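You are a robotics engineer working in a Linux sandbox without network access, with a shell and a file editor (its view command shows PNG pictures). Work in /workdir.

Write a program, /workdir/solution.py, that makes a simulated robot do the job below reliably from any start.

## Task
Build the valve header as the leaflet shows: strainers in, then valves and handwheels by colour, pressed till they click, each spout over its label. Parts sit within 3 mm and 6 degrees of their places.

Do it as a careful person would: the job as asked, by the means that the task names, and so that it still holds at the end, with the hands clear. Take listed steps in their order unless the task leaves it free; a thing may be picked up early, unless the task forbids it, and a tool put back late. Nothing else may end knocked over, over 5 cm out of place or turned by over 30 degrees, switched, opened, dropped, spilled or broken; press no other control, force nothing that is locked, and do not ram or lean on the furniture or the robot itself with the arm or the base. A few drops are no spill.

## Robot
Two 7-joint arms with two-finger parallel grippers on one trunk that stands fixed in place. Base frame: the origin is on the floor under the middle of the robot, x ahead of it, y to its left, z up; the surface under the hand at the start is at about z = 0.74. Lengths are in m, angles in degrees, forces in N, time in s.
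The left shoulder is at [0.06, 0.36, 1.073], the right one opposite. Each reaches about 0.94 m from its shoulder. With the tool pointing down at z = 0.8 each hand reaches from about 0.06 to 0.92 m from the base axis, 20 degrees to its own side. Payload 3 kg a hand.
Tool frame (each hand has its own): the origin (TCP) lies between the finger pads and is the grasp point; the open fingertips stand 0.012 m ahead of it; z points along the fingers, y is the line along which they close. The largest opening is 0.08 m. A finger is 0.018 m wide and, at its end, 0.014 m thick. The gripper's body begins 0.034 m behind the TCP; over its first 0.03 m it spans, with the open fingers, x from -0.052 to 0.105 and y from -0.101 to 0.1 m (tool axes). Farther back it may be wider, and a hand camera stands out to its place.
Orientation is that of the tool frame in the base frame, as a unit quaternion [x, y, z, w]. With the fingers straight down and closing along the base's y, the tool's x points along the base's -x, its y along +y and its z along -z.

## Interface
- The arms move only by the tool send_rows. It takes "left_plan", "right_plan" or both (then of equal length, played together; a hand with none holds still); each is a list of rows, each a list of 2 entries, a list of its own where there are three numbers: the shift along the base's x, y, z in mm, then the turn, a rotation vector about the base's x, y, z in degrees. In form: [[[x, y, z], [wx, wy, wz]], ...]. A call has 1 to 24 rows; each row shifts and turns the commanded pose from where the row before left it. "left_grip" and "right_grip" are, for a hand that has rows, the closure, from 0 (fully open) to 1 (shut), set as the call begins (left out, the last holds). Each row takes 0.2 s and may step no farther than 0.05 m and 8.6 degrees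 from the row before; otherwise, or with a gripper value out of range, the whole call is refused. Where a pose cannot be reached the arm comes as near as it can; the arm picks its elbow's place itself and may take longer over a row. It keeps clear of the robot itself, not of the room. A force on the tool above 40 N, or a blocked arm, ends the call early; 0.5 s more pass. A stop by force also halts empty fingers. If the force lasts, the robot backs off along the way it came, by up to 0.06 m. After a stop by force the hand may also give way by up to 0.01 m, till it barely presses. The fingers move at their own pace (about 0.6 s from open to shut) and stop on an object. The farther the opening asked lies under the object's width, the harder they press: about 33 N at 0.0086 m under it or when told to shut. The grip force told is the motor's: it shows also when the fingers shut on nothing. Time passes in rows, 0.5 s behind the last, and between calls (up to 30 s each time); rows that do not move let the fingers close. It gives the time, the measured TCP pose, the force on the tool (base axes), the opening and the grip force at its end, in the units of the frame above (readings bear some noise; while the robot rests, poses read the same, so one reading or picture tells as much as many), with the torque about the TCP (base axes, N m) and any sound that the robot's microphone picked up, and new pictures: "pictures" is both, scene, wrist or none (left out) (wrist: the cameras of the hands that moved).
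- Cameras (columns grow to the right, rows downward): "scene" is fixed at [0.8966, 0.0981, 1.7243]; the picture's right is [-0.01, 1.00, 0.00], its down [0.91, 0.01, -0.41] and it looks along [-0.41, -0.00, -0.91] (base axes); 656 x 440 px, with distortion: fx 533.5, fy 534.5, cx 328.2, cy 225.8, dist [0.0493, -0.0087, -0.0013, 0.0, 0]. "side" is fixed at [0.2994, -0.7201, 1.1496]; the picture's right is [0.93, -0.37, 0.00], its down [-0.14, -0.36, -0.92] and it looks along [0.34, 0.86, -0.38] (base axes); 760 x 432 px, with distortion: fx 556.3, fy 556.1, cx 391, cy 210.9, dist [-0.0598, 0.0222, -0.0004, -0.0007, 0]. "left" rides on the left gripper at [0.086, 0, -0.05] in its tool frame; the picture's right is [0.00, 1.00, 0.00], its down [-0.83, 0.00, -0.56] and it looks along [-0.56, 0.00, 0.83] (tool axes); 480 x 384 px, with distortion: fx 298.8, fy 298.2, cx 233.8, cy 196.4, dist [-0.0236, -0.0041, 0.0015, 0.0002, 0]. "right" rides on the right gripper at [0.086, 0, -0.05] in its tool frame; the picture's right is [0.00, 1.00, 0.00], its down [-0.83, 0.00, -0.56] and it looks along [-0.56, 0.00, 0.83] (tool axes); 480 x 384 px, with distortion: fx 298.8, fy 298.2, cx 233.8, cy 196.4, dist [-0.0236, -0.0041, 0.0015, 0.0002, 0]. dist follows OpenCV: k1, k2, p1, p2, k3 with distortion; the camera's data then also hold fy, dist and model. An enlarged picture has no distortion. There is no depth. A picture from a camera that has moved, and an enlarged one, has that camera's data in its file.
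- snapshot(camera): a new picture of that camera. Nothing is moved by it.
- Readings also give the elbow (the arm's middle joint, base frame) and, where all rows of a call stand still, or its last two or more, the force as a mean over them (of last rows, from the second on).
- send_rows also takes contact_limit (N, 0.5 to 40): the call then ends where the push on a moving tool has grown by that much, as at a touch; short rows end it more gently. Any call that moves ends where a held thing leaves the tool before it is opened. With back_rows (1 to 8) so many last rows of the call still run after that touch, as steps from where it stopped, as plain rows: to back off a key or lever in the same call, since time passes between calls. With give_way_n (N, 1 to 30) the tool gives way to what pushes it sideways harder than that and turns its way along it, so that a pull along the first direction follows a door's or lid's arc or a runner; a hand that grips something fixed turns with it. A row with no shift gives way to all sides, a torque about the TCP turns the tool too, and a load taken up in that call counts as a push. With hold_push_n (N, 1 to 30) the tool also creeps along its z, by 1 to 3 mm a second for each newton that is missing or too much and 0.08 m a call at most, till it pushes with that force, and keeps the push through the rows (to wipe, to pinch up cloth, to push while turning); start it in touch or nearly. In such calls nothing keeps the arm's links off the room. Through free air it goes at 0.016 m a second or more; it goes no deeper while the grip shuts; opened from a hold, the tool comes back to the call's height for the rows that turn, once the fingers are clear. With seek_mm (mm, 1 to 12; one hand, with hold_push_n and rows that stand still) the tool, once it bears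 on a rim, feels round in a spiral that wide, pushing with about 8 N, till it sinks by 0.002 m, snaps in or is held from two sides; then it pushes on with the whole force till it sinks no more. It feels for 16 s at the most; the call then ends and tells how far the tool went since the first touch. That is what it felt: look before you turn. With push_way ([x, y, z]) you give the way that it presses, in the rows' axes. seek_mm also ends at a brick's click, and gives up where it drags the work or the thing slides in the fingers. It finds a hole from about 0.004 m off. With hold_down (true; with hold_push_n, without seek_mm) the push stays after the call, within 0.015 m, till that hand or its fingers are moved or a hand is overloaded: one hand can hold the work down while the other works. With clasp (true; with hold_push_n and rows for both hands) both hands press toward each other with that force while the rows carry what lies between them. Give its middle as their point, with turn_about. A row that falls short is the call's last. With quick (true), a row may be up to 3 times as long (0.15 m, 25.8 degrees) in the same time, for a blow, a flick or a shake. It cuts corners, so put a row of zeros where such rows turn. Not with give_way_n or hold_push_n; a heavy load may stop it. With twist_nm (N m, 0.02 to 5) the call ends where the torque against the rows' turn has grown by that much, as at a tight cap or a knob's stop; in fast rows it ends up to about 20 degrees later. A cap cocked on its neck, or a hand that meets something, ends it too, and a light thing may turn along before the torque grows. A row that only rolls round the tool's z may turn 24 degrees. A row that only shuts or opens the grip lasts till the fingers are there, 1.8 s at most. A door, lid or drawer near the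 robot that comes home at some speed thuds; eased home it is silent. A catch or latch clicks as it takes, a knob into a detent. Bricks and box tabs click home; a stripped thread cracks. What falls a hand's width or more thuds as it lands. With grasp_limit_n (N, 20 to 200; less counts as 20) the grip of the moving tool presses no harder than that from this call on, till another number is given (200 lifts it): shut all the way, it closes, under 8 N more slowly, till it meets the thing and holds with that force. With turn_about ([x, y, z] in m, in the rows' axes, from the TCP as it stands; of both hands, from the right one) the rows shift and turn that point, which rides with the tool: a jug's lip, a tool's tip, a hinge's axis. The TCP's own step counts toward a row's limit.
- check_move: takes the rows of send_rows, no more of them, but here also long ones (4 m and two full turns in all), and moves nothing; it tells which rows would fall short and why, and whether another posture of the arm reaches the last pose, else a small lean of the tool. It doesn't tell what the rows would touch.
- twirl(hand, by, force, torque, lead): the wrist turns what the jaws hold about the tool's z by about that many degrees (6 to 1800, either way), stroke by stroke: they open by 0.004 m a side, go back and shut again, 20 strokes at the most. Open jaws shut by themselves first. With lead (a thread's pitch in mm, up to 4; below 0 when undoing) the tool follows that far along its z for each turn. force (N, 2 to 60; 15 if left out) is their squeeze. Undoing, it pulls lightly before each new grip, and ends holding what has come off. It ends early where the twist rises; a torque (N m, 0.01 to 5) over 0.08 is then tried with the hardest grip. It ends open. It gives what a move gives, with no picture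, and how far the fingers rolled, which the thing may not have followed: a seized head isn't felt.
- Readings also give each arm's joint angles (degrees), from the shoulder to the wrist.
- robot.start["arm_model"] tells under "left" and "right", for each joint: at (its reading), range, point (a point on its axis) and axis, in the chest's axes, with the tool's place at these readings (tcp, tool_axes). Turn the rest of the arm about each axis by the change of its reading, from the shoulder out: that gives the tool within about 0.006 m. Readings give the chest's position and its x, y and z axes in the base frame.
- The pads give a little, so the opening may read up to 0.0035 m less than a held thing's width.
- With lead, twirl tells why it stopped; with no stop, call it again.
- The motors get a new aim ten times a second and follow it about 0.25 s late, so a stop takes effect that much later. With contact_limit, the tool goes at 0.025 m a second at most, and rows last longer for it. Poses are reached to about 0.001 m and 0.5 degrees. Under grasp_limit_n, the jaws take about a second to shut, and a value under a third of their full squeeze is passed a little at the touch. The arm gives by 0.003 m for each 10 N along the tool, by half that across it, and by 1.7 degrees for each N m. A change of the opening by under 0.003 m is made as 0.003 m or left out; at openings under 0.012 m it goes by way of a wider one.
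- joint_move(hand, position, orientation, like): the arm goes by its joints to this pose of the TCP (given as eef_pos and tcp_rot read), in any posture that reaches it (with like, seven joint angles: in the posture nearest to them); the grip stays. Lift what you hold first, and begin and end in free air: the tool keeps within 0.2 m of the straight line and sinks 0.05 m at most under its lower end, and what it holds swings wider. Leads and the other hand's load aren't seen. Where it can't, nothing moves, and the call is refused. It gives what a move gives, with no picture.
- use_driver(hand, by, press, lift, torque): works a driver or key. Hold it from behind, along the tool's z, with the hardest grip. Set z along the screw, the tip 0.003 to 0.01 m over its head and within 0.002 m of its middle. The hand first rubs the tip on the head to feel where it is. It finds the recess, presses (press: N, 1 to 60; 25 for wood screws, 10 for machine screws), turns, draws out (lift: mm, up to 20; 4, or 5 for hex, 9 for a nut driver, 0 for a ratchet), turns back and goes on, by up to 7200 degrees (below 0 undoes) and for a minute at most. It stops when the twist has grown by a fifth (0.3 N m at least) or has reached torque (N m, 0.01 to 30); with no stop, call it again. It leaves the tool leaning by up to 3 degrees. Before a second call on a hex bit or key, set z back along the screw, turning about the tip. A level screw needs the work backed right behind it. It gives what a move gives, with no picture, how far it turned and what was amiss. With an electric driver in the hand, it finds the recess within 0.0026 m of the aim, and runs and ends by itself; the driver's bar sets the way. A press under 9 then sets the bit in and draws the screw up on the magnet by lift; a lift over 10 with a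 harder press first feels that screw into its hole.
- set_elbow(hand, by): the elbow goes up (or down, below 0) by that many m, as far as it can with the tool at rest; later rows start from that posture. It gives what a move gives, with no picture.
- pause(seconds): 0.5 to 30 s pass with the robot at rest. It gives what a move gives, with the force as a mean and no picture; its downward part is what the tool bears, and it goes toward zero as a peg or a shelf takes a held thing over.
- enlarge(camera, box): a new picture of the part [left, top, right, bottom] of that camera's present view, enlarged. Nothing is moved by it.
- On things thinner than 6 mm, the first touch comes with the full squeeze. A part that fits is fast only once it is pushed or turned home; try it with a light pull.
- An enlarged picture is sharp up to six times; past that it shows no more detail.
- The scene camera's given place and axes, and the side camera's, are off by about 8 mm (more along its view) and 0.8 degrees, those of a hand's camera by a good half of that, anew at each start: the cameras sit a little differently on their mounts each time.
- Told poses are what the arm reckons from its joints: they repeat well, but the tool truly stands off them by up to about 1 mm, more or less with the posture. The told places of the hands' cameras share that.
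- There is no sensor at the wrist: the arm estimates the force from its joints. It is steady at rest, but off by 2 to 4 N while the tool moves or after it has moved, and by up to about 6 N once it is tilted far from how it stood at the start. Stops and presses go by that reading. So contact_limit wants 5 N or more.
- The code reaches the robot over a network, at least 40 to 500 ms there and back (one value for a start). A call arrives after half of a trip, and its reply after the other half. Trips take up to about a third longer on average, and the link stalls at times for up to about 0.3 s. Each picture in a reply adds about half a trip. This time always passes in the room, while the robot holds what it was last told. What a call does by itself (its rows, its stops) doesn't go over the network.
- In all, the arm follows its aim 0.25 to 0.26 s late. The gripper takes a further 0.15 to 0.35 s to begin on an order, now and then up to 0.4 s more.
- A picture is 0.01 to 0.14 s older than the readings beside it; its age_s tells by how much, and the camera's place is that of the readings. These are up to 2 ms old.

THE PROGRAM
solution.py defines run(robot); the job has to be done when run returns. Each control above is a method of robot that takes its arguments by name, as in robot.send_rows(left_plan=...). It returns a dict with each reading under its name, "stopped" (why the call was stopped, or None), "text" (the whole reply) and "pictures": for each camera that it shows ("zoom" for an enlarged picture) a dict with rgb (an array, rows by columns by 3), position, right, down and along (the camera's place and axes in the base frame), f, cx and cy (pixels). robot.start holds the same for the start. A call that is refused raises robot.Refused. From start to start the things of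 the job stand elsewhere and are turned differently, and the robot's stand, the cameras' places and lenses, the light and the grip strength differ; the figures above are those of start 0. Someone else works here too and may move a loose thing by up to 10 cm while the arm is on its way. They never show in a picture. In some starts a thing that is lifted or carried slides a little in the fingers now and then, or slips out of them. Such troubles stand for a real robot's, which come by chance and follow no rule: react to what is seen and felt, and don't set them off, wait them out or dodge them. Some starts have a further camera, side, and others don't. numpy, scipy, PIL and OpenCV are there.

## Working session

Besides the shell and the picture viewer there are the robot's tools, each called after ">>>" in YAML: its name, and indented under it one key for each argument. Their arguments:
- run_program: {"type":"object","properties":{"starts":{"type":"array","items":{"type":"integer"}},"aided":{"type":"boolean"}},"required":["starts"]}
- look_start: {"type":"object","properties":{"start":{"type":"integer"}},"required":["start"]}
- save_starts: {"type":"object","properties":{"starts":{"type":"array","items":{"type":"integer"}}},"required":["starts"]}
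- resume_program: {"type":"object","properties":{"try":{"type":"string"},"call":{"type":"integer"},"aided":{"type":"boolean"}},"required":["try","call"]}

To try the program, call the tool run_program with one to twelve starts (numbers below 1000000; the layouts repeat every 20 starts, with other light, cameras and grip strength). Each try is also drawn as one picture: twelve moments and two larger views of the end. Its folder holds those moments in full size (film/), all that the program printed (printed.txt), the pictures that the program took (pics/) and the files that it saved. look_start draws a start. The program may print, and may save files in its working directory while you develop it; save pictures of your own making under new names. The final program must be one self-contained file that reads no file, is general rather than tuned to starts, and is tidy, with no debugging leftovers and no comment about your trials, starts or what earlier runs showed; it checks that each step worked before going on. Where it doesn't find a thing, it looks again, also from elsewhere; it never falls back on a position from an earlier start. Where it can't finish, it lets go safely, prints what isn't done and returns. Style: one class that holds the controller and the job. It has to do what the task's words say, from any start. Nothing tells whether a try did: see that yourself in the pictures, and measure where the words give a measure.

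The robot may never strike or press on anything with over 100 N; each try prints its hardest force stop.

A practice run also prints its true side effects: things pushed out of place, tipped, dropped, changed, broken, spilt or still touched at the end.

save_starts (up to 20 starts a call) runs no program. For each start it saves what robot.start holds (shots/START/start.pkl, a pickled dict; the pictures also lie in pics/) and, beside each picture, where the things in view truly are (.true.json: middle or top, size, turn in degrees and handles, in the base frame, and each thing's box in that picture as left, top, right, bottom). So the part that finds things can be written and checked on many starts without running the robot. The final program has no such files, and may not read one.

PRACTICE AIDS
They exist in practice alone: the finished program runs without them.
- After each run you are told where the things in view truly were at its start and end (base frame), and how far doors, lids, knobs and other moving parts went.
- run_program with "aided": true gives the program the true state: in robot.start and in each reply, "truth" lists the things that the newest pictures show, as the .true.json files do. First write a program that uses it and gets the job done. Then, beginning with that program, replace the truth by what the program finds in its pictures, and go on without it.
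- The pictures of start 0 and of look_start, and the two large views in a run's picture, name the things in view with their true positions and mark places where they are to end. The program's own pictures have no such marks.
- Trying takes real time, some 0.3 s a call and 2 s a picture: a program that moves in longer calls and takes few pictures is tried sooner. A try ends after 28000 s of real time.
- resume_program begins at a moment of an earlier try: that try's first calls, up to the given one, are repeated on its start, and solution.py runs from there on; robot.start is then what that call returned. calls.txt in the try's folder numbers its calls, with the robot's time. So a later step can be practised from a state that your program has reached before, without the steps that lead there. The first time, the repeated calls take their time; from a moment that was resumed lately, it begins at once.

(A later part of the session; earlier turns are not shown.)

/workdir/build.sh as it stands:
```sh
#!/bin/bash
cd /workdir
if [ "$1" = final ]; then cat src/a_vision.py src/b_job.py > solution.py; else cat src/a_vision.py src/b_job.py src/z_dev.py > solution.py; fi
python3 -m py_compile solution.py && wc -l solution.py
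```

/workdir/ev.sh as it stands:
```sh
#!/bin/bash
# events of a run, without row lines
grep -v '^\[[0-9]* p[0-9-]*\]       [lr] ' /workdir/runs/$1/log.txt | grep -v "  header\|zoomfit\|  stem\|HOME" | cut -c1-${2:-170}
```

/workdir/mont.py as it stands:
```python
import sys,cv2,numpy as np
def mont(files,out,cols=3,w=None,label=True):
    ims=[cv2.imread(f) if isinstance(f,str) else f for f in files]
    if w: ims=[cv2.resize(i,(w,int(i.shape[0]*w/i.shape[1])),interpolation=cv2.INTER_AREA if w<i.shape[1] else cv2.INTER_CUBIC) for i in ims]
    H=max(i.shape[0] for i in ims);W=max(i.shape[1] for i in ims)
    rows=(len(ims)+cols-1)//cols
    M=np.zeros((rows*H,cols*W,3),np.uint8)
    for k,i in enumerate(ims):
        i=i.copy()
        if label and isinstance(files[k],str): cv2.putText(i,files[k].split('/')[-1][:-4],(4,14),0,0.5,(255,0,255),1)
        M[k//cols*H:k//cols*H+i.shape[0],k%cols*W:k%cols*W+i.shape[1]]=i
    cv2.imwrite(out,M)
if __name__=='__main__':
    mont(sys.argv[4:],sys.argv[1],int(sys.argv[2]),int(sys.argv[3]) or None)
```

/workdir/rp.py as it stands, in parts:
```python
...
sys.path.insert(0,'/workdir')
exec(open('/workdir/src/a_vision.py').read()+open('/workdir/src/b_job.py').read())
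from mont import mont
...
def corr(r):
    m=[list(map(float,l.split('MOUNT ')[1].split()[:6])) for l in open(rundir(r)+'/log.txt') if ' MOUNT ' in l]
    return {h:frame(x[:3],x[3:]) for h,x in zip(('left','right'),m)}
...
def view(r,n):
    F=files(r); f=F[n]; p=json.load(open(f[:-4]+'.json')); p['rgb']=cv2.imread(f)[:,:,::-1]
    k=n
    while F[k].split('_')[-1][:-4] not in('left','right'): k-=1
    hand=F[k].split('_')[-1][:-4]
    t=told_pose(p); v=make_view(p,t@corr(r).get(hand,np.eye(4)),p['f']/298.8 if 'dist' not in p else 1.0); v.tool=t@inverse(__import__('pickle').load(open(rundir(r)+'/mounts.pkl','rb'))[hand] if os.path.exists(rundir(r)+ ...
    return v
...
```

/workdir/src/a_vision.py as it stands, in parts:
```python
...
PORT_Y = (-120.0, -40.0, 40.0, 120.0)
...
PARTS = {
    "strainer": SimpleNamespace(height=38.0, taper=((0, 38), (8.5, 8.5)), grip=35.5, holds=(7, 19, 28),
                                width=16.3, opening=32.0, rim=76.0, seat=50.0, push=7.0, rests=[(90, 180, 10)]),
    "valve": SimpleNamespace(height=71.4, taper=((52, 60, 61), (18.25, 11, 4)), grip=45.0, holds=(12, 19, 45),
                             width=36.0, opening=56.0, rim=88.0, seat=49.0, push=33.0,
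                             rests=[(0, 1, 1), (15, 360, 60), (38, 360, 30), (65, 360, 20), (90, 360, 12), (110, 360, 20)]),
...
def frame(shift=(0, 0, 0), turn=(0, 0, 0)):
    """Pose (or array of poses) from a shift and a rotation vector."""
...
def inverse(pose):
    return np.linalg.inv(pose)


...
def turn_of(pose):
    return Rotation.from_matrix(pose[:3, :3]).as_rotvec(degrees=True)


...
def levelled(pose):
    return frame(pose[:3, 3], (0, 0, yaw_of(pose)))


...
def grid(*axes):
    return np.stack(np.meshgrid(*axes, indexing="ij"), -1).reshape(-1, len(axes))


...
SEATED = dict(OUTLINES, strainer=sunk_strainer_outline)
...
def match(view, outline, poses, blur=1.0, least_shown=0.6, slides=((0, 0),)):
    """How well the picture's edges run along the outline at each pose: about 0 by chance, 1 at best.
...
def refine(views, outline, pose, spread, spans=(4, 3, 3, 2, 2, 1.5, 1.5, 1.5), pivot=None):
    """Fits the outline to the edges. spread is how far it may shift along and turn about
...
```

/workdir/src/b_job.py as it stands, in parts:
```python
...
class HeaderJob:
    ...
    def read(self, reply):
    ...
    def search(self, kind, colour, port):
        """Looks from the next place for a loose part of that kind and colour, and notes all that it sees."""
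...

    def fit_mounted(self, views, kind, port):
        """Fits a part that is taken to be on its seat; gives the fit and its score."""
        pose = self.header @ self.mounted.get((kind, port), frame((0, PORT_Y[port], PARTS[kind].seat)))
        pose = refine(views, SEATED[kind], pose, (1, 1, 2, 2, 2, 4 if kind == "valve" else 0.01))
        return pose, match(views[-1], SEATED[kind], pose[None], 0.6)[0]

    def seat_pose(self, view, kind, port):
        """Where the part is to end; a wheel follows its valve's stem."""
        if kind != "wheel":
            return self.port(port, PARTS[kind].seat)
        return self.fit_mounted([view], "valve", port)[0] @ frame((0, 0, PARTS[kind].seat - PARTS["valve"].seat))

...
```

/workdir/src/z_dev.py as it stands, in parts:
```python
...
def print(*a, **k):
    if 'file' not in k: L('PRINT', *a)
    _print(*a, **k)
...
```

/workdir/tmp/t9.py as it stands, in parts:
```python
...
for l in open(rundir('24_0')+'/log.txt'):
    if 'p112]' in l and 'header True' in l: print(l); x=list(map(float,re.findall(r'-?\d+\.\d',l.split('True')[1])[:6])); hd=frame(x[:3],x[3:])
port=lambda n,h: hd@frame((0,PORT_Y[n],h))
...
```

```bash
cd /workdir && cat > tmp/t8.py <<'E'
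from rp import *
import re
def fm(views,kind,pose):
    outline=SEATED[kind]; spread=(1,1,2,2,2,4 if kind=='valve' else .01)
    leans=np.arange(-4.5,4.6,1.5)
    poses=pose@frame(turn=grid(leans,leans,(0,)))
    starts=[pose,*poses[np.argsort(-match(views[-1],outline,poses,1.0))[:3]]]
    fits=np.array([refine(views,outline,s,spread) for s in starts])
    sc=match(views[-1],outline,fits,.6)
    return fits,sc
for d in sorted(glob.glob('runs/02[2-5]*')):
    r=d.split('/')[1].replace('start','')
    L=open(d+'/log.txt').read().split('\n'); hd=None
    for l in L:
        if 'header True' in l:
            x=re.findall(r'-?\d+\.\d',l.split('True')[1])[:6]; x=list(map(float,x)); hd=frame(x[:3],x[3:])
        m=re.search(r'p(\d+)\]   (MOUNTED|stem) (valve|wheel) (\d) (\S+)',l)
        if m and float(m[5])<0.7:
            n,k,kind=int(m[1]),int(m[4]),m[3]; v,c=view(r,n-1),view(r,n)
            P=levelled(hd@frame((0,PORT_Y[k],PARTS[kind].seat)))
            fits,sc=fm([v,c] if m[2]=='MOUNTED' else [v],kind,P)
            e=inverse(P)@fits[sc.argmax()]
            print(r,n,m[2],kind,k,m[5],sc,e[:3,3],turn_of(e),l.split('ERR')[1][:32])
E
PYTHONPATH=$PYTHONPATH:. python3 tmp/t8.py
```

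```text
022_5 198 stem valve 3 0.60 [0.6  0.6  0.59 0.6 ] [ 0.23 -0.09 -0.08] [ 0.14 -0.36  0.31]  -0.4 -0.2 0.5 yaw -1 tilt 0 red
022_5 200 stem valve 3 0.68 [0.58 0.58 0.58 0.58] [ 0.14 -0.03 -0.55] [ 0.13 -0.05 -0.18]  -0.5 -0.3 -0.1 yaw -1 tilt 0 re
022_7 179 stem valve 0 0.67 [0.67 0.67 0.67 0.66] [-0.18  0.17 -0.27] [-0.14  0.14 -0.28]  0.1 0.4 0.5 yaw 0 tilt 0 green 
022_7 188 stem valve 1 0.67 [0.66 0.66 0.64 0.66] [ 0.04  0.04 -0.01] [0.07 0.   0.02]  0.2 0.3 0.6 yaw 0 tilt 0 yellow
023_1 169 stem valve 0 0.69 [0.69 0.69 0.48 0.59] [ 0.15  0.11 -0.21] [ 0.12 -0.18  0.15]  -0.0 0.4 -0.3 yaw -3 tilt 0 gre
023_1 194 stem valve 2 0.68 [0.68 0.68 0.52 0.67] [0.14 0.04 0.06] [ 0.07 -0.29 -0.04]  0.2 0.1 0.0 yaw -3 tilt 0 blue 
023_1 202 stem valve 3 0.60 [0.59 0.59 0.59 0.59] [ 0.38 -0.21  0.  ] [-0.03 -0.28 -0.13]  1.0 0.4 0.2 yaw -4 tilt 0 red p
023_1 204 stem valve 3 0.66 [0.55 0.55 0.55 0.54] [ 0.17 -0.31 -0.01] [-0.14  0.09 -0.32]  0.6 0.3 0.2 yaw -4 tilt 0 red p
023_8 412 MOUNTED wheel 2 0.15 [0.15 0.25 0.29 0.26] [-0.04 -0.48 -0.  ] [ 4.49 -4.34  0.01]  0.7 1.6 0.4 yaw -4 tilt 3 blue 
024_11 164 stem valve 3 0.68 [0.68 0.68 0.66 0.68] [ 0.54 -0.2  -0.35] [-0.33  0.13 -0.42]  -0.1 -1.1 -0.8 yaw 7 tilt 1 red
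024_14 145 stem valve 1 0.69 [0.69 0.69 0.69 0.7 ] [-0.07 -0.   -0.05] [-0.12  0.05 -0.11]  0.0 0.9 0.0 yaw -12 tilt 0 yell
024_14 149 MOUNTED wheel 1 0.62 [0.65 0.82 0.61 0.83] [ 0.14 -0.96  0.57] [ 1.35  0.14 -0.01]  -0.3 1.1 0.9 yaw -14 tilt 1 yel
025_0 114 MOUNTED valve 3 0.48 [0.48 0.84 0.57 0.48] [-0.05 -0.25  0.51] [-0.04  1.37 -0.1 ]  -1.6 0.2 0.8 yaw -3 tilt 1 red 
025_0 127 stem valve 1 0.69 [0.69 0.69 0.68 0.69] [-0.   -0.08 -0.  ] [-0.22 -0.03 -0.1 ]  0.3 0.1 -0.3 yaw -3 tilt 0 yell
025_0 141 MOUNTED wheel 2 0.58 [0.59 0.86 0.58 0.86] [-0.01 -1.24  0.28] [ 1.32 -0.26 -0.01]  -0.2 0.9 0.8 yaw -1 tilt 1 blue
025_0 149 MOUNTED wheel 3 0.64 [0.76 0.84 0.85 0.55] [ 0.8  -0.18  0.22] [0.02 0.67 0.01]  -1.2 -0.7 0.7 yaw -4 tilt 0 red
025_13 237 MOUNTED wheel 3 0.47 [0.51 0.82 0.83 0.53] [0.51 1.28 0.1 ] [-1.77  0.23  0.02]  -0.5 -0.4 0.1 yaw 45 tilt 2 red
025_19 151 MOUNTED valve 2 0.39 [0.39 0.84 0.84 0.42] [-0.53 -0.03  0.83] [0.26 2.25 0.06]  -2.4 -0.5 1.2 yaw 7 tilt 2 blue
025_19 202 MOUNTED wheel 0 0.42 [0.42 0.64 0.34 0.32] [-0.2  -1.1   0.74] [ 2.87  0.52 -0.02]  -0.6 1.6 0.1 yaw 3 tilt 1 green
025_19 215 stem valve 2 0.52 [0.49 0.72 0.72 0.72] [ 0.11 -0.22  0.43] [0.31 1.71 0.04]  -2.2 0.2 1.6 yaw 7 tilt 2 blue 
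025_19 217 stem valve 2 0.46 [0.39 0.66 0.66 0.67] [-0.29  0.    0.29] [0.46 2.2  0.  ]  -2.1 0.1 1.3 yaw 7 tilt 2 blue 
025_19 219 MOUNTED wheel 2 0.10 [0.1  0.26 0.25 0.22] [-0.2  -0.28  0.25] [ 1.29 -5.14 -0.02]  -0.1 1.7 -5.8 yaw 0 tilt 18 blu
025_19 229 stem valve 3 0.68 [0.68 0.68 0.62 0.68] [ 0.18 -0.09  0.16] [-0.2  -0.27 -0.26]  0.0 -0.5 0.3 yaw 7 tilt 0 red p
025_6 286 stem valve 3 0.69 [0.69 0.69 0.68 0.69] [ 0.31 -0.15  0.01] [-0.08 -0.19 -0.06]  -0.3 0.3 -0.1 yaw -2 tilt 0 red
```

```bash
cd /workdir && python3 - <<'E'
b=open('src/b_job.py').read()
def rep(old,new):
    global b
    assert b.count(old)==1,(b.count(old),old)
    b=b.replace(old,new)
old=b[b.index('    def fit_mounted'):b.index('    def seat_pose')]
new='''    def fit_mounted(self, views, kind, port):
        """Fits a part that is taken to be on its seat, where it may lean a little; gives the fit and its score."""
        pose = self.header @ self.mounted.get((kind, port), frame((0, PORT_Y[port], PARTS[kind].seat)))
        outline, leans = SEATED[kind], np.arange(-4.5, 4.6, 1.5)
        poses = pose @ frame(turn=grid(leans, leans, (0,)))
        starts = [pose, *poses[np.argsort(-match(views[-1], outline, poses, 1.0))[:3]]]
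        fits = np.array([refine(views, outline, start, (1, 1, 2, 2, 2, 4 if kind == "valve" else 0.01)) for start in starts])
        scores = match(views[-1], outline, fits, 0.6)
        return fits[scores.argmax()], scores.max()

'''
rep(old,new)
open('src/b_job.py','w').write(b)
E
./ev.sh 023_start8 190 | grep -B6 -A3 "p412\]   MOUNTED"; python3 rp.py 23_8 "[409,410,412,414]" 4 300; ./build.sh
```

```text
[866 p405] mount right 2
[869 p407]   HELD wheel 0.75 was -0.4 0.0 -14.5 r 0.0 -0.3 -0.1 now -0.6 0.0 -13.6 r -0.2 -0.5 -0.1
[872 p409]   HELD wheel 0.76 was -0.6 0.0 -13.6 r -0.2 -0.5 4.7 now -0.8 0.0 -13.7 r 0.0 -0.5 4.7
[878 p409] DROP wheel blue 684.4 63.3 863.2 r 0.1 0.6 -10.0
[880 p410]    LIES mesh strainer 690 143 809 tilt 180 yaw -177.0
[880 p410]    LIES blue handwheel 683 64 859 tilt 0 yaw -94.0
[895 p412]   MOUNTED wheel 2 0.15 -0.2 -0.5 109.3 r -0.5 -0.5 -0.0 ERR 0.7 1.6 0.4 yaw -4 tilt 3 blue h
[920 p414]   MOUNTED wheel 2 0.87 0.1 -0.2 109.1 r 0.1 -0.0 0.0 ERR 0.2 -0.1 0.2 yaw -3 tilt 0 blue h
[920 p414] install wheel 3 0
[920 p414] pick right wheel red 0.84 665.8 -228.1 745.3 r 0.0 -0.0 -0.0 red 0
1520 solution.py
```

View /workdir/tmp/a.jpg

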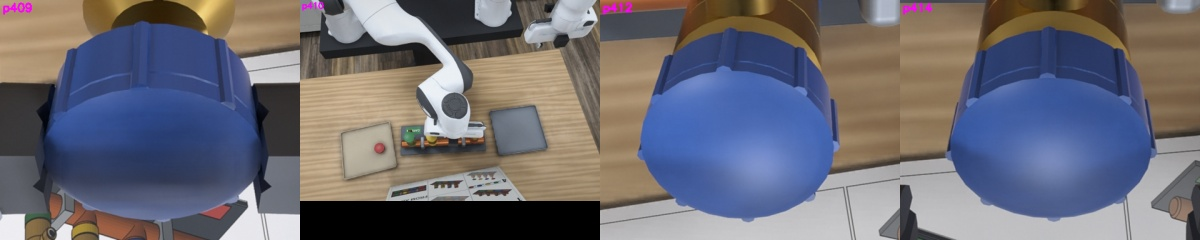

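>>> run_program:
  starts: [46,53,58,59,40,41,42,43,45,47]

```text
start 46: the program ran to its end; ended at 752 s after 512 calls; force stops 0; side effects: none; picture: runs/026_start46/film.png
truly, at the start (base frame, m): copper header middle [0.614, 0.136, 0.778], turned -92.0 degrees; mesh strainer middle [0.681, -0.106, 0.764], turned -90.0 degrees; mesh strainer middle [0.681, -0.152, 0.764], turned -90.0 degrees; mesh strainer middle [0.681, -0.198, 0.764], turned -90.0 degrees; mesh strainer middle [0.681, -0.244, 0.764], turned -90.0 degrees; red push-fit valve middle [0.662, 0.385, 0.781], turned -90.0 degrees; red handwheel middle [0.623, -0.13, 0.753], turned -90.0 degrees; blue push-fit valve middle [0.572, 0.485, 0.781], turned -90.0 degrees; blue handwheel middle [0.557, -0.22, 0.753], turned -90.0 degrees; yellow push-fit valve middle [0.662, 0.485, 0.781], turned -90.0 degrees; yellow handwheel middle [0.623, -0.22, 0.753], turned -90.0 degrees; green push-fit valve middle [0.572, 0.385, 0.781], turned -90.0 degrees; green handwheel middle [0.557, -0.13, 0.753], turned -90.0 degrees; handwheel tray middle [0.615, -0.175, 0.747], turned -90.0 degrees; header leaflet middle [0.843, 0.162, 0.873], turned -91.0 degrees; valve tray middle [0.615, 0.435, 0.747], turned -90.0 degrees
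truly, at the end (base frame, m): copper header middle [0.614, 0.136, 0.778], turned -92.0 degrees; mesh strainer middle [0.63, 0.016, 0.809], turned -92.0 degrees; mesh strainer middle [0.633, 0.096, 0.809], turned -92.0 degrees; mesh strainer middle [0.635, 0.177, 0.809], turned -91.0 degrees; mesh strainer middle [0.638, 0.256, 0.809], turned -91.0 degrees; red push-fit valve middle [0.63, 0.256, 0.825], turned -92.0 degrees; red handwheel middle [0.638, 0.256, 0.858], turned -92.0 degrees; blue push-fit valve middle [0.627, 0.176, 0.825], turned -92.0 degrees; blue handwheel middle [0.635, 0.176, 0.858], turned -92.0 degrees; yellow push-fit valve middle [0.625, 0.096, 0.825], turned -92.0 degrees; yellow handwheel middle [0.633, 0.096, 0.858], turned -92.0 degrees; green push-fit valve middle [0.622, 0.016, 0.825], turned -92.0 degrees; green handwheel middle [0.63, 0.016, 0.858], turned -136.0 degrees; valve tray middle [0.615, 0.435, 0.747], turned -90.0 degrees
The header is built.
calls 512 time 752 cpu 17

start 53: the program ran to its end; ended at 967 s after 597 calls; force stops 0; side effects: none; picture: runs/026_start53/film.png
truly, at the start (base frame, m): copper header middle [0.705, -0.01, 0.778], turned -92.0 degrees; mesh strainer middle [0.781, -0.256, 0.764], turned -90.0 degrees; mesh strainer middle [0.781, -0.302, 0.764], turned -90.0 degrees; mesh strainer middle [0.781, -0.348, 0.764], turned -90.0 degrees; mesh strainer middle [0.781, -0.394, 0.764], turned -90.0 degrees; red push-fit valve middle [0.762, 0.235, 0.781], turned -90.0 degrees; red handwheel middle [0.723, -0.28, 0.753], turned -90.0 degrees; blue push-fit valve middle [0.672, 0.335, 0.781], turned -90.0 degrees; blue handwheel middle [0.657, -0.37, 0.753], turned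 -90.0 degrees; yellow push-fit valve middle [0.762, 0.335, 0.781], turned -90.0 degrees; yellow handwheel middle [0.723, -0.37, 0.753], turned -90.0 degrees; green push-fit valve middle [0.672, 0.235, 0.781], turned -90.0 degrees; green handwheel middle [0.657, -0.28, 0.753], turned -90.0 degrees; valve tray middle [0.715, 0.285, 0.747], turned -90.0 degrees; handwheel tray middle [0.715, -0.325, 0.747], turned -90.0 degrees; header leaflet middle [0.942, -0.02, 0.873], turned -90.0 degrees
truly, at the end (base frame, m): copper header middle [0.705, -0.01, 0.778], turned -92.0 degrees; mesh strainer middle [0.721, -0.131, 0.809], turned -92.0 degrees; mesh strainer middle [0.723, -0.051, 0.809], turned -92.0 degrees; mesh strainer middle [0.727, 0.029, 0.809], turned -90.0 degrees; mesh strainer middle [0.729, 0.109, 0.809], turned -90.0 degrees; red push-fit valve middle [0.721, 0.109, 0.825], turned -92.0 degrees; red handwheel middle [0.729, 0.109, 0.858], turned -92.0 degrees; blue push-fit valve middle [0.719, 0.029, 0.825], turned -92.0 degrees; blue handwheel middle [0.726, 0.029, 0.858], turned -91.0 degrees; yellow push-fit valve middle [0.716, -0.051, 0.825], turned -92.0 degrees; yellow handwheel middle [0.724, -0.051, 0.858], turned -92.0 degrees; green push-fit valve middle [0.713, -0.131, 0.825], turned -92.0 degrees; green handwheel middle [0.721, -0.131, 0.858], turned -92.0 degrees
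The header is built.
calls 597 time 967 cpu 19

start 58: the program ran to its end; ended at 715 s after 487 calls; force stops 0; side effects: none; picture: runs/026_start58/film.png
truly, at the start (base frame, m): copper header middle [0.668, -0.02, 0.778], turned -81.0 degrees; mesh strainer middle [0.731, -0.253, 0.764], turned -92.0 degrees; mesh strainer middle [0.729, -0.299, 0.764], turned -92.0 degrees; mesh strainer middle [0.728, -0.345, 0.764], turned -92.0 degrees; mesh strainer middle [0.726, -0.391, 0.764], turned -92.0 degrees; red push-fit valve middle [0.712, 0.235, 0.781], turned -90.0 degrees; red handwheel middle [0.672, -0.275, 0.753], turned -92.0 degrees; blue push-fit valve middle [0.622, 0.335, 0.781], turned -90.0 degrees; blue handwheel middle [0.603, -0.363, 0.753], turned -92.0 degrees; yellow push-fit valve middle [0.712, 0.335, 0.781], turned -90.0 degrees; yellow handwheel middle [0.669, -0.365, 0.753], turned -92.0 degrees; green push-fit valve middle [0.622, 0.235, 0.781], turned -90.0 degrees; green handwheel middle [0.606, -0.273, 0.753], turned -92.0 degrees; valve tray middle [0.665, 0.285, 0.747], turned -90.0 degrees; handwheel tray middle [0.662, -0.32, 0.747], turned -92.0 degrees; header leaflet middle [0.886, -0.015, 0.873], turned -91.0 degrees
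truly, at the end (base frame, m): copper header middle [0.668, -0.02, 0.778], turned -81.0 degrees; mesh strainer middle [0.707, -0.136, 0.809], turned -72.0 degrees; mesh strainer middle [0.694, -0.057, 0.809], turned -86.0 degrees; mesh strainer middle [0.681, 0.022, 0.809], turned -103.0 degrees; mesh strainer middle [0.669, 0.101, 0.809], turned -83.0 degrees; red push-fit valve middle [0.66, 0.1, 0.825], turned -81.0 degrees; red handwheel middle [0.668, 0.101, 0.858], turned -81.0 degrees; blue push-fit valve middle [0.673, 0.021, 0.825], turned -81.0 degrees; blue handwheel middle [0.681, 0.022, 0.858], turned -82.0 degrees; yellow push-fit valve middle [0.686, -0.058, 0.825], turned -81.0 degrees; yellow handwheel middle [0.694, -0.056, 0.858], turned -82.0 degrees; green push-fit valve middle [0.699, -0.137, 0.825], turned -81.0 degrees; green handwheel middle [0.707, -0.135, 0.858], turned -82.0 degrees; handwheel tray middle [0.662, -0.32, 0.747], turned -92.0 degrees
The header is built.
calls 487 time 715 cpu 16

start 59: the program ran to its end; ended at 877 s after 582 calls; force stops 0; side effects: none; picture: runs/026_start59/film.png
truly, at the start (base frame, m): copper header middle [0.675, 0.035, 0.778], turned -83.0 degrees; mesh strainer middle [0.732, -0.216, 0.764], turned -98.0 degrees; mesh strainer middle [0.725, -0.262, 0.764], turned -98.0 degrees; mesh strainer middle [0.719, -0.307, 0.764], turned -98.0 degrees; mesh strainer middle [0.712, -0.353, 0.764], turned -98.0 degrees; red push-fit valve middle [0.712, 0.285, 0.781], turned -90.0 degrees; red handwheel middle [0.671, -0.231, 0.753], turned -98.0 degrees; blue push-fit valve middle [0.622, 0.385, 0.781], turned -90.0 degrees; blue handwheel middle [0.593, -0.311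, 0.753], turned -98.0 degrees; yellow push-fit valve middle [0.712, 0.385, 0.781], turned -90.0 degrees; yellow handwheel middle [0.658, -0.32, 0.753], turned -98.0 degrees; green push-fit valve middle [0.622, 0.285, 0.781], turned -90.0 degrees; green handwheel middle [0.606, -0.222, 0.753], turned -98.0 degrees; valve tray middle [0.665, 0.335, 0.747], turned -90.0 degrees; handwheel tray middle [0.657, -0.275, 0.747], turned -98.0 degrees; header leaflet middle [0.886, 0.023, 0.873], turned -92.0 degrees
truly, at the end (base frame, m): copper header middle [0.675, 0.035, 0.778], turned -83.0 degrees; mesh strainer middle [0.71, -0.082, 0.809], turned -92.0 degrees; mesh strainer middle [0.7, -0.003, 0.809], turned -93.0 degrees; mesh strainer middle [0.691, 0.077, 0.809], turned -93.0 degrees; mesh strainer middle [0.682, 0.156, 0.809], turned -102.0 degrees; red push-fit valve middle [0.673, 0.156, 0.825], turned -83.0 degrees; red handwheel middle [0.681, 0.157, 0.858], turned -84.0 degrees; blue push-fit valve middle [0.683, 0.076, 0.825], turned -83.0 degrees; blue handwheel middle [0.691, 0.077, 0.858], turned -84.0 degrees; yellow push-fit valve middle [0.692, -0.004, 0.825], turned -83.0 degrees; yellow handwheel middle [0.7, -0.003, 0.858], turned -88.0 degrees; green push-fit valve middle [0.701, -0.083, 0.825], turned -83.0 degrees; green handwheel middle [0.709, -0.082, 0.858], turned -86.0 degrees; valve tray middle [0.665, 0.335, 0.747], turned -90.0 degrees
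wheel 2: the wheel has shifted too far in the fingers
The header is built.
calls 582 time 877 cpu 20

start 40: the program ran to its end; ended at 732 s after 493 calls; force stops 0; side effects: none; picture: runs/026_start40/film.png
truly, at the start (base frame, m): copper header middle [0.608, 0.078, 0.778], turned -93.0 degrees; mesh strainer middle [0.681, -0.156, 0.764], turned -90.0 degrees; mesh strainer middle [0.681, -0.202, 0.764], turned -90.0 degrees; mesh strainer middle [0.681, -0.248, 0.764], turned -90.0 degrees; mesh strainer middle [0.681, -0.294, 0.764], turned -90.0 degrees; red push-fit valve middle [0.662, 0.335, 0.781], turned -90.0 degrees; red handwheel middle [0.623, -0.18, 0.753], turned -90.0 degrees; blue push-fit valve middle [0.572, 0.435, 0.781], turned -90.0 degrees; blue handwheel middle [0.557, -0.27, 0.753], turned -90.0 degrees; yellow push-fit valve middle [0.662, 0.435, 0.781], turned -90.0 degrees; yellow handwheel middle [0.623, -0.27, 0.753], turned -90.0 degrees; green push-fit valve middle [0.572, 0.335, 0.781], turned -90.0 degrees; green handwheel middle [0.557, -0.18, 0.753], turned -90.0 degrees; valve tray middle [0.615, 0.385, 0.747], turned -90.0 degrees; handwheel tray middle [0.615, -0.225, 0.747], turned -90.0 degrees; header leaflet middle [0.839, 0.095, 0.873], turned -91.0 degrees
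truly, at the end (base frame, m): copper header middle [0.608, 0.078, 0.778], turned -93.0 degrees; mesh strainer middle [0.623, -0.043, 0.809], turned -93.0 degrees; mesh strainer middle [0.627, 0.037, 0.809], turned -95.0 degrees; mesh strainer middle [0.631, 0.117, 0.809], turned -93.0 degrees; mesh strainer middle [0.634, 0.196, 0.809], turned -93.0 degrees; red push-fit valve middle [0.626, 0.198, 0.825], turned -93.0 degrees; red handwheel middle [0.634, 0.197, 0.858], turned -91.0 degrees; blue push-fit valve middle [0.622, 0.117, 0.825], turned -93.0 degrees; blue handwheel middle [0.63, 0.117, 0.858], turned -93.0 degrees; yellow push-fit valve middle [0.618, 0.037, 0.825], turned -93.0 degrees; yellow handwheel middle [0.626, 0.037, 0.858], turned -91.0 degrees; green push-fit valve middle [0.614, -0.042, 0.825], turned -93.0 degrees; green handwheel middle [0.622, -0.043, 0.858], turned -92.0 degrees; valve tray middle [0.615, 0.385, 0.747], turned -90.0 degrees
The header is built.
calls 493 time 732 cpu 16

start 41: the program ran to its end; ended at 868 s after 495 calls; force stops 0; side effects: none; picture: runs/026_start41/film.png
truly, at the start (base frame, m): copper header middle [0.617, 0.092, 0.778], turned -93.0 degrees; mesh strainer middle [0.681, -0.156, 0.764], turned -90.0 degrees; mesh strainer middle [0.681, -0.202, 0.764], turned -90.0 degrees; mesh strainer middle [0.681, -0.248, 0.764], turned -90.0 degrees; mesh strainer middle [0.681, -0.294, 0.764], turned -90.0 degrees; red push-fit valve middle [0.662, 0.335, 0.781], turned -90.0 degrees; red handwheel middle [0.623, -0.18, 0.753], turned -90.0 degrees; blue push-fit valve middle [0.572, 0.435, 0.781], turned -90.0 degrees; blue handwheel middle [0.557, -0.27, 0.753],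 turned -90.0 degrees; yellow push-fit valve middle [0.662, 0.435, 0.781], turned -90.0 degrees; yellow handwheel middle [0.623, -0.27, 0.753], turned -90.0 degrees; green push-fit valve middle [0.572, 0.335, 0.781], turned -90.0 degrees; green handwheel middle [0.557, -0.18, 0.753], turned -90.0 degrees; handwheel tray middle [0.615, -0.225, 0.747], turned -90.0 degrees; valve tray middle [0.615, 0.385, 0.747], turned -90.0 degrees; header leaflet middle [0.83, 0.048, 0.873], turned -92.0 degrees
truly, at the end (base frame, m): copper header middle [0.617, 0.092, 0.778], turned -93.0 degrees; mesh strainer middle [0.63, -0.029, 0.809], turned -94.0 degrees; mesh strainer middle [0.635, 0.051, 0.809], turned -93.0 degrees; mesh strainer middle [0.639, 0.131, 0.809], turned -93.0 degrees; mesh strainer middle [0.644, 0.21, 0.809], turned -94.0 degrees; red push-fit valve middle [0.636, 0.211, 0.825], turned -93.0 degrees; red handwheel middle [0.644, 0.21, 0.858], turned -93.0 degrees; blue push-fit valve middle [0.631, 0.131, 0.825], turned -93.0 degrees; blue handwheel middle [0.639, 0.13, 0.858], turned -94.0 degrees; yellow push-fit valve middle [0.627, 0.051, 0.825], turned -93.0 degrees; yellow handwheel middle [0.635, 0.051, 0.858], turned -94.0 degrees; green push-fit valve middle [0.622, -0.029, 0.825], turned -93.0 degrees; green handwheel middle [0.63, -0.029, 0.858], turned -95.0 degrees; valve tray middle [0.615, 0.385, 0.747], turned -90.0 degrees
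The header is built.
calls 495 time 868 cpu 17

start 42: the program ran to its end; ended at 840 s after 532 calls; force stops 0; side effects: none; picture: runs/026_start42/film.png
truly, at the start (base frame, m): copper header middle [0.617, 0.133, 0.778], turned -85.0 degrees; mesh strainer middle [0.681, -0.106, 0.764], turned -90.0 degrees; mesh strainer middle [0.681, -0.152, 0.764], turned -90.0 degrees; mesh strainer middle [0.681, -0.198, 0.764], turned -90.0 degrees; mesh strainer middle [0.681, -0.244, 0.764], turned -90.0 degrees; red push-fit valve middle [0.662, 0.385, 0.781], turned -90.0 degrees; red handwheel middle [0.623, -0.13, 0.753], turned -90.0 degrees; blue push-fit valve middle [0.572, 0.485, 0.781], turned -90.0 degrees; blue handwheel middle [0.557, -0.22, 0.753], turned -90.0 degrees; yellow push-fit valve middle [0.662, 0.485, 0.781], turned -90.0 degrees; yellow handwheel middle [0.623, -0.22, 0.753], turned -90.0 degrees; green push-fit valve middle [0.572, 0.385, 0.781], turned -90.0 degrees; green handwheel middle [0.557, -0.13, 0.753], turned -90.0 degrees; valve tray middle [0.615, 0.435, 0.747], turned -90.0 degrees; handwheel tray middle [0.615, -0.175, 0.747], turned -90.0 degrees; header leaflet middle [0.836, 0.121, 0.873], turned -92.0 degrees
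truly, at the end (base frame, m): copper header middle [0.617, 0.133, 0.778], turned -85.0 degrees; mesh strainer middle [0.648, 0.015, 0.809], turned -85.0 degrees; mesh strainer middle [0.641, 0.095, 0.809], turned -83.0 degrees; mesh strainer middle [0.634, 0.174, 0.809], turned -84.0 degrees; mesh strainer middle [0.628, 0.254, 0.809], turned -84.0 degrees; red push-fit valve middle [0.619, 0.253, 0.825], turned -85.0 degrees; red handwheel middle [0.627, 0.254, 0.858], turned -84.0 degrees; blue push-fit valve middle [0.626, 0.174, 0.825], turned -85.0 degrees; blue handwheel middle [0.634, 0.175, 0.858], turned -83.0 degrees; yellow push-fit valve middle [0.633, 0.094, 0.825], turned -85.0 degrees; yellow handwheel middle [0.641, 0.095, 0.858], turned -83.0 degrees; green push-fit valve middle [0.64, 0.014, 0.825], turned -85.0 degrees; green handwheel middle [0.648, 0.015, 0.858], turned -85.0 degrees; valve tray middle [0.616, 0.437, 0.747], turned -90.0 degrees
wheel 3: something is in the left hand's way
wheel 3: the left hand did not get where it was sent: out of reach
The header is built.
calls 532 time 840 cpu 18

start 43: the program ran to its end; ended at 690 s after 491 calls; force stops 0; side effects: none; picture: runs/026_start43/film.png
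truly, at the start (base frame, m): copper header middle [0.612, 0.08, 0.778], turned -75.0 degrees; mesh strainer middle [0.681, -0.156, 0.764], turned -90.0 degrees; mesh strainer middle [0.681, -0.202, 0.764], turned -90.0 degrees; mesh strainer middle [0.681, -0.248, 0.764], turned -90.0 degrees; mesh strainer middle [0.681, -0.294, 0.764], turned -90.0 degrees; red push-fit valve middle [0.662, 0.335, 0.781], turned -90.0 degrees; red handwheel middle [0.623, -0.18, 0.753], turned -90.0 degrees; blue push-fit valve middle [0.572, 0.435, 0.781], turned -90.0 degrees; blue handwheel middle [0.557, -0.27, 0.753], turned -90.0 degrees; yellow push-fit valve middle [0.662, 0.435, 0.781], turned -90.0 degrees; yellow handwheel middle [0.623, -0.27, 0.753], turned -90.0 degrees; green push-fit valve middle [0.572, 0.335, 0.781], turned -90.0 degrees; green handwheel middle [0.557, -0.18, 0.753], turned -90.0 degrees; handwheel tray middle [0.615, -0.225, 0.747], turned -90.0 degrees; valve tray middle [0.615, 0.385, 0.747], turned -90.0 degrees; header leaflet middle [0.83, 0.089, 0.873], turned -91.0 degrees
truly, at the end (base frame, m): copper header middle [0.612, 0.08, 0.778], turned -75.0 degrees; mesh strainer middle [0.663, -0.03, 0.809], turned -74.0 degrees; mesh strainer middle [0.642, 0.047, 0.809], turned -75.0 degrees; mesh strainer middle [0.621, 0.124, 0.809], turned -75.0 degrees; mesh strainer middle [0.6, 0.201, 0.809], turned -76.0 degrees; red push-fit valve middle [0.593, 0.199, 0.825], turned -75.0 degrees; red handwheel middle [0.6, 0.202, 0.858], turned -73.0 degrees; blue push-fit valve middle [0.614, 0.122, 0.825], turned -75.0 degrees; blue handwheel middle [0.621, 0.124, 0.858], turned -76.0 degrees; yellow push-fit valve middle [0.634, 0.045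, 0.825], turned -75.0 degrees; yellow handwheel middle [0.642, 0.047, 0.858], turned -76.0 degrees; green push-fit valve middle [0.655, -0.033, 0.825], turned -75.0 degrees; green handwheel middle [0.663, -0.031, 0.858], turned -75.0 degrees; valve tray middle [0.615, 0.385, 0.747], turned -90.0 degrees
The header is built.
calls 491 time 690 cpu 16

start 45: the program ran to its end; ended at 874 s after 582 calls; force stops 0; side effects: none; picture: runs/026_start45/film.png
truly, at the start (base frame, m): copper header middle [0.668, 0.022, 0.778], turned -91.0 degrees; mesh strainer middle [0.731, -0.206, 0.764], turned -90.0 degrees; mesh strainer middle [0.731, -0.252, 0.764], turned -90.0 degrees; mesh strainer middle [0.731, -0.298, 0.764], turned -90.0 degrees; mesh strainer middle [0.731, -0.344, 0.764], turned -90.0 degrees; red push-fit valve middle [0.712, 0.285, 0.781], turned -90.0 degrees; red handwheel middle [0.673, -0.23, 0.753], turned -90.0 degrees; blue push-fit valve middle [0.622, 0.385, 0.781], turned -90.0 degrees; blue handwheel middle [0.607, -0.32, 0.753], turned -90.0 degrees; yellow push-fit valve middle [0.712, 0.385, 0.781], turned -90.0 degrees; yellow handwheel middle [0.673, -0.32, 0.753], turned -90.0 degrees; green push-fit valve middle [0.622, 0.285, 0.781], turned -90.0 degrees; green handwheel middle [0.607, -0.23, 0.753], turned -90.0 degrees; valve tray middle [0.665, 0.335, 0.747], turned -90.0 degrees; header leaflet middle [0.888, 0.007, 0.873], turned -91.0 degrees; handwheel tray middle [0.665, -0.275, 0.747], turned -90.0 degrees
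truly, at the end (base frame, m): copper header middle [0.668, 0.022, 0.778], turned -91.0 degrees; mesh strainer middle [0.686, -0.098, 0.809], turned -91.0 degrees; mesh strainer middle [0.687, -0.018, 0.809], turned -91.0 degrees; mesh strainer middle [0.69, 0.062, 0.809], turned -91.0 degrees; mesh strainer middle [0.691, 0.143, 0.809], turned -92.0 degrees; red push-fit valve middle [0.683, 0.142, 0.825], turned -91.0 degrees; red handwheel middle [0.691, 0.142, 0.858], turned -91.0 degrees; blue push-fit valve middle [0.681, 0.062, 0.825], turned -91.0 degrees; blue handwheel middle [0.689, 0.062, 0.858], turned -92.0 degrees; yellow push-fit valve middle [0.68, -0.018, 0.825], turned -91.0 degrees; yellow handwheel middle [0.688, -0.018, 0.858], turned -91.0 degrees; green push-fit valve middle [0.678, -0.098, 0.825], turned -91.0 degrees; green handwheel middle [0.686, -0.098, 0.858], turned -89.0 degrees; valve tray middle [0.665, 0.335, 0.747], turned -90.0 degrees
valve 1: the valve slipped out of the right hand
wheel 4: the wheel slipped out of the right hand
The header is built.
calls 582 time 874 cpu 22

start 47: the program ran to its end; ended at 737 s after 505 calls; force stops 0; side effects: none; picture: runs/026_start47/film.png
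truly, at the start (base frame, m): copper header middle [0.658, 0.025, 0.778], turned -90.0 degrees; mesh strainer middle [0.731, -0.206, 0.764], turned -90.0 degrees; mesh strainer middle [0.731, -0.252, 0.764], turned -90.0 degrees; mesh strainer middle [0.731, -0.298, 0.764], turned -90.0 degrees; mesh strainer middle [0.731, -0.344, 0.764], turned -90.0 degrees; red push-fit valve middle [0.712, 0.285, 0.781], turned -90.0 degrees; red handwheel middle [0.673, -0.23, 0.753], turned -90.0 degrees; blue push-fit valve middle [0.622, 0.385, 0.781], turned -90.0 degrees; blue handwheel middle [0.607, -0.32, 0.753], turned -90.0 degrees; yellow push-fit valve middle [0.712, 0.385, 0.781], turned -90.0 degrees; yellow handwheel middle [0.673, -0.32, 0.753], turned -90.0 degrees; green push-fit valve middle [0.622, 0.285, 0.781], turned -90.0 degrees; green handwheel middle [0.607, -0.23, 0.753], turned -90.0 degrees; handwheel tray middle [0.665, -0.275, 0.747], turned -90.0 degrees; valve tray middle [0.665, 0.335, 0.747], turned -90.0 degrees
truly, at the end (base frame, m): copper header middle [0.658, 0.025, 0.778], turned -90.0 degrees; mesh strainer middle [0.678, -0.095, 0.809], turned -90.0 degrees; mesh strainer middle [0.678, -0.015, 0.809], turned -90.0 degrees; mesh strainer middle [0.679, 0.065, 0.809], turned -91.0 degrees; mesh strainer middle [0.679, 0.146, 0.809], turned -91.0 degrees; red push-fit valve middle [0.671, 0.145, 0.825], turned -90.0 degrees; red handwheel middle [0.679, 0.145, 0.858], turned -90.0 degrees; blue push-fit valve middle [0.67, 0.065, 0.825], turned -90.0 degrees; blue handwheel middle [0.678, 0.065, 0.858], turned -90.0 degrees; yellow push-fit valve middle [0.67, -0.015, 0.825], turned -90.0 degrees; yellow handwheel middle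 [0.678, -0.015, 0.858], turned -90.0 degrees; green push-fit valve middle [0.67, -0.095, 0.825], turned -90.0 degrees; green handwheel middle [0.678, -0.095, 0.858], turned -91.0 degrees; valve tray middle [0.665, 0.335, 0.747], turned -90.0 degrees
The header is built.
calls 505 time 737 cpu 16
```

```bash
cd /workdir && awk '/install wheel 2/{f=1} /install wheel 3/{f=0} f' runs/026_start42/log.txt | cut -c1-170 | head -48; ./ev.sh 026_start59 170 | awk '/install wheel 0/{f=1} /install wheel 2/{f=0} f' | grep -v WAY
```

```text
[446 p111] install wheel 2 0
[446 p111] pick left wheel blue 0.81 557.2 -219.7 744.7 r -0.0 0.0 0.0 blue 0
[446 p111]   WAY left cost 1.9 room 4.8 yaw 0.0 pitch 0.0 hold 14.5 end False
[447 p111]       r 24 431.3 -555.6 1018.4 yaw -0.0 pitch 0.2 F 1.8 0.6 0.9 w 49.2  
[448 p111]       r 2 430.4 -558.2 1018.3 yaw 0.1 pitch 0.3 F 1.0 0.8 0.3 w 49.2  
[449 p111]       l 24 509.6 70.0 944.6 yaw 0.1 pitch -0.2 F -4.9 -0.6 -0.5 w 48.9  
[450 p111]       l 22 557.1 -219.9 853.7 yaw 0.1 pitch -0.2 F -2.6 0.3 -0.8 w 48.9  
[451 p112]   confirm 0 wheel blue 0.83 556.6 -219.8 753.5 tilt 0 head 0 -> same 
[451 p112]   AGAIN wheel blue 0.83 556.6 -219.8 753.5 tilt 0 head 0
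[451 p112]   WAY left cost 1.9 room 4.8 yaw 0.0 pitch 0.0 hold 14.5 end False
[452 p112]       l 3 557.1 -219.9 853.6 yaw 0.1 pitch -0.2 F -2.6 0.2 -0.7 w 48.9  
[453 p112]       l 12 556.8 -220.7 780.9 yaw 0.1 pitch 0.2 F -3.1 -1.2 -0.3 w 48.9  
[455 p114]     zoomfit wheel None 0.02 557.8 -219.3 753.5 tilt 0 head 0
[455 p114]   confirm 0 wheel None 0.01 557.4 -219.7 753.8 tilt 0 head 0 -> None 
[455 p114]   confirm 0 wheel blue 0.75 632.2 -205.5 753.8 tilt 0 head -0 -> same 
[456 p115]     zoomfit wheel red 0.53 622.0 -130.6 754.1 tilt 0 head -0
[456 p115]   confirm 0 wheel red 0.52 622.6 -130.0 753.7 tilt 0 head -0 -> None 
[456 p115]   AGAIN wheel blue 0.75 632.2 -205.5 753.8 tilt 0 head -0
[456 p115]   WAY left cost 2.0 room 4.8 yaw 0.0 pitch 0.0 hold 14.5 end False
[457 p115]       l 17 632.3 -205.7 853.8 yaw 0.1 pitch 0.2 F -2.9 -0.2 0.4 w 48.9  
[458 p116]   confirm 0 wheel blue 0.86 632.3 -205.1 753.7 tilt 0 head -0 -> same 
[458 p116]   AGAIN wheel blue 0.86 632.3 -205.1 753.7 tilt 0 head -0
[458 p116]   WAY left cost 2.0 room 4.8 yaw 0.0 pitch 0.0 hold 14.5 end False
[459 p116]       l 3 632.3 -205.7 853.8 yaw 0.1 pitch 0.2 F -3.0 -0.2 0.3 w 48.9  
[460 p116]       l 12 630.8 -203.6 781.5 yaw 0.1 pitch -0.1 F -2.3 -0.6 0.6 w 48.9  
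[461 p117]   confirm 0 wheel blue 0.82 632.5 -205.1 753.9 tilt 0 head -0 -> same 
[461 p117]   AGAIN wheel blue 0.82 632.5 -205.1 753.9 tilt 0 head -0
[462 p117]       l 3 630.8 -203.8 781.5 yaw 0.1 pitch -0.1 F -3.0 -0.6 -0.6 w 48.9  
[463 p117]       l 5 630.8 -203.8 781.5 yaw 0.1 pitch -0.1 F -3.0 -0.6 -0.6 w 48.9  
[463 p117] PRINT wheel 3: something is in the left hand's way
[463 p117] pick left wheel blue 0.82 632.5 -205.1 745.4 r -0.0 0.0 -0.0 blue 0
[463 p117]   WAY left cost 2.2 room 4.8 yaw 20.0 pitch 0.0 hold 14.5 end False
[464 p117]       l 19 631.3 -204.3 876.0 yaw 19.9 pitch -0.2 F -3.8 -0.7 -0.9 w 48.9  
[464 p117] PRINT wheel 3: the left hand did not get where it was sent: out of reach
[464 p117] pick left wheel blue 0.82 632.5 -205.1 745.4 r -0.0 0.0 -0.0 blue 0
[464 p117]   WAY left cost 2.2 room 4.8 yaw 20.0 pitch 0.0 hold 14.5 end False
[465 p117]       l 4 632.4 -204.1 854.3 yaw 19.9 pitch 0.2 F -3.3 -1.9 -1.1 w 48.9  
[466 p118]   confirm 0 wheel blue 0.84 631.9 -205.1 753.6 tilt 0 head -0 -> same 
[466 p118]   AGAIN wheel blue 0.84 631.9 -205.1 753.6 tilt 0 head -0
[466 p118]   WAY left cost 2.2 room 4.8 yaw -20.0 pitch 0.0 hold 14.5 end False
[467 p118]       l 18 631.4 -204.5 854.1 yaw -19.7 pitch 0.0 F -5.5 0.3 -1.3 w 48.9  
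[468 p118]       l 12 630.1 -203.9 781.3 yaw -20.2 pitch 0.0 F -2.0 0.0 -1.2 w 48.9  
[469 p119]   confirm 0 wheel blue 0.80 632.7 -205.2 753.7 tilt 0 head -0 -> same 
[469 p119]   AGAIN wheel blue 0.80 632.7 -205.2 753.7 tilt 0 head -0
[470 p119]       l 3 630.7 -203.1 781.0 yaw -20.2 pitch 0.1 F -3.2 -0.3 0.0 w 48.9  
[471 p119]       l 5 628.9 -202.0 760.3 yaw -20.1 pitch -0.1 F -2.7 -0.9 -1.0 w 48.9  
[472 p119]       l 1 628.9 -202.1 760.4 yaw -20.1 pitch -0.1 F -2.2 -0.9 -0.7 w 36.9  
[473 p119]       l 22 630.7 -203.7 913.5 yaw -20.1 pitch -0.1 F -1.5 -0.4 -1.6 w 36.9  
[374 p92] install wheel 0 0
[374 p92] search wheel green 0
[377 p93]   confirm 0 wheel yellow 0.84 658.3 -320.3 754.0 tilt 0 head -0 -> same 
[377 p93]   confirm 0 wheel red 0.82 671.6 -231.2 754.1 tilt 0 head -0 -> same 
[377 p93]   confirm 0 wheel green 0.81 606.5 -222.0 756.7 tilt 0 head 0 -> same 
[377 p93] pick right wheel green 0.81 606.5 -222.0 748.2 r -0.0 0.0 0.0 green 0
[379 p94]   confirm 0 wheel green 0.79 606.2 -221.6 754.1 tilt 0 head 0 -> same 
[379 p94]   AGAIN wheel green 0.79 606.2 -221.6 754.1 tilt 0 head 0
[382 p95]   confirm 0 wheel green 0.72 606.2 -221.7 754.1 tilt 0 head 0 -> same 
[382 p95]   AGAIN wheel green 0.72 606.2 -221.7 754.1 tilt 0 head 0
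[386 p95] mount right 0
[389 p97]   HELD wheel 0.60 was 0.2 -0.0 -14.2 r -0.0 -0.2 0.2 now 0.3 -0.1 -14.2 r 0.2 -0.2 0.2
[392 p99]   HELD wheel 0.59 was 0.3 -0.1 -14.2 r 0.2 -0.2 -7.2 now 0.2 0.1 -14.0 r 0.4 -0.6 -7.2
[412 p101]   MOUNTED wheel 0 0.21 -0.1 0.2 109.1 r -4.3 -4.4 0.0 
[437 p103]   MOUNTED wheel 0 0.74 0.1 0.2 109.2 r -0.2 -0.2 -0.0 
[437 p103] install wheel 1 0
[437 p103] pick right wheel yellow 0.84 658.3 -320.3 745.5 r -0.0 -0.0 -0.0 yellow 0
[439 p104]   confirm 0 wheel yellow 0.81 658.0 -320.2 754.0 tilt 0 head -0 -> same 
[439 p104]   AGAIN wheel yellow 0.81 658.0 -320.2 754.0 tilt 0 head -0
[442 p105]   confirm 0 wheel yellow 0.72 658.2 -320.6 754.1 tilt 0 head -0 -> same 
[442 p105]   AGAIN wheel yellow 0.72 658.2 -320.6 754.1 tilt 0 head -0
[446 p105] mount right 1
[449 p107]   HELD wheel 0.66 was 0.3 -0.0 -14.6 r 0.0 0.1 0.3 now -0.1 -0.1 -14.6 r 0.2 0.1 0.3
[452 p109]   HELD wheel 0.35 was -0.1 -0.1 -14.6 r 0.2 0.1 -8.4 now -0.1 0.0 -14.7 r 0.2 -0.5 -8.4
[452 p109] PRINT wheel 2: the wheel has shifted too far in the fingers
[452 p109] mount right 1
[455 p111]   HELD wheel 0.67 was -0.1 -0.1 -14.6 r 0.2 0.1 -8.4 now -0.2 -0.0 -14.7 r 0.2 -0.1 -8.4
[458 p113]   HELD wheel 0.62 was -0.2 -0.0 -14.7 r 0.2 -0.1 -7.9 now -0.2 -0.0 -14.6 r 0.2 -0.1 -7.9
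[479 p115]   MOUNTED wheel 1 0.80 -0.1 -0.4 109.3 r 0.2 -0.1 0.0 
```

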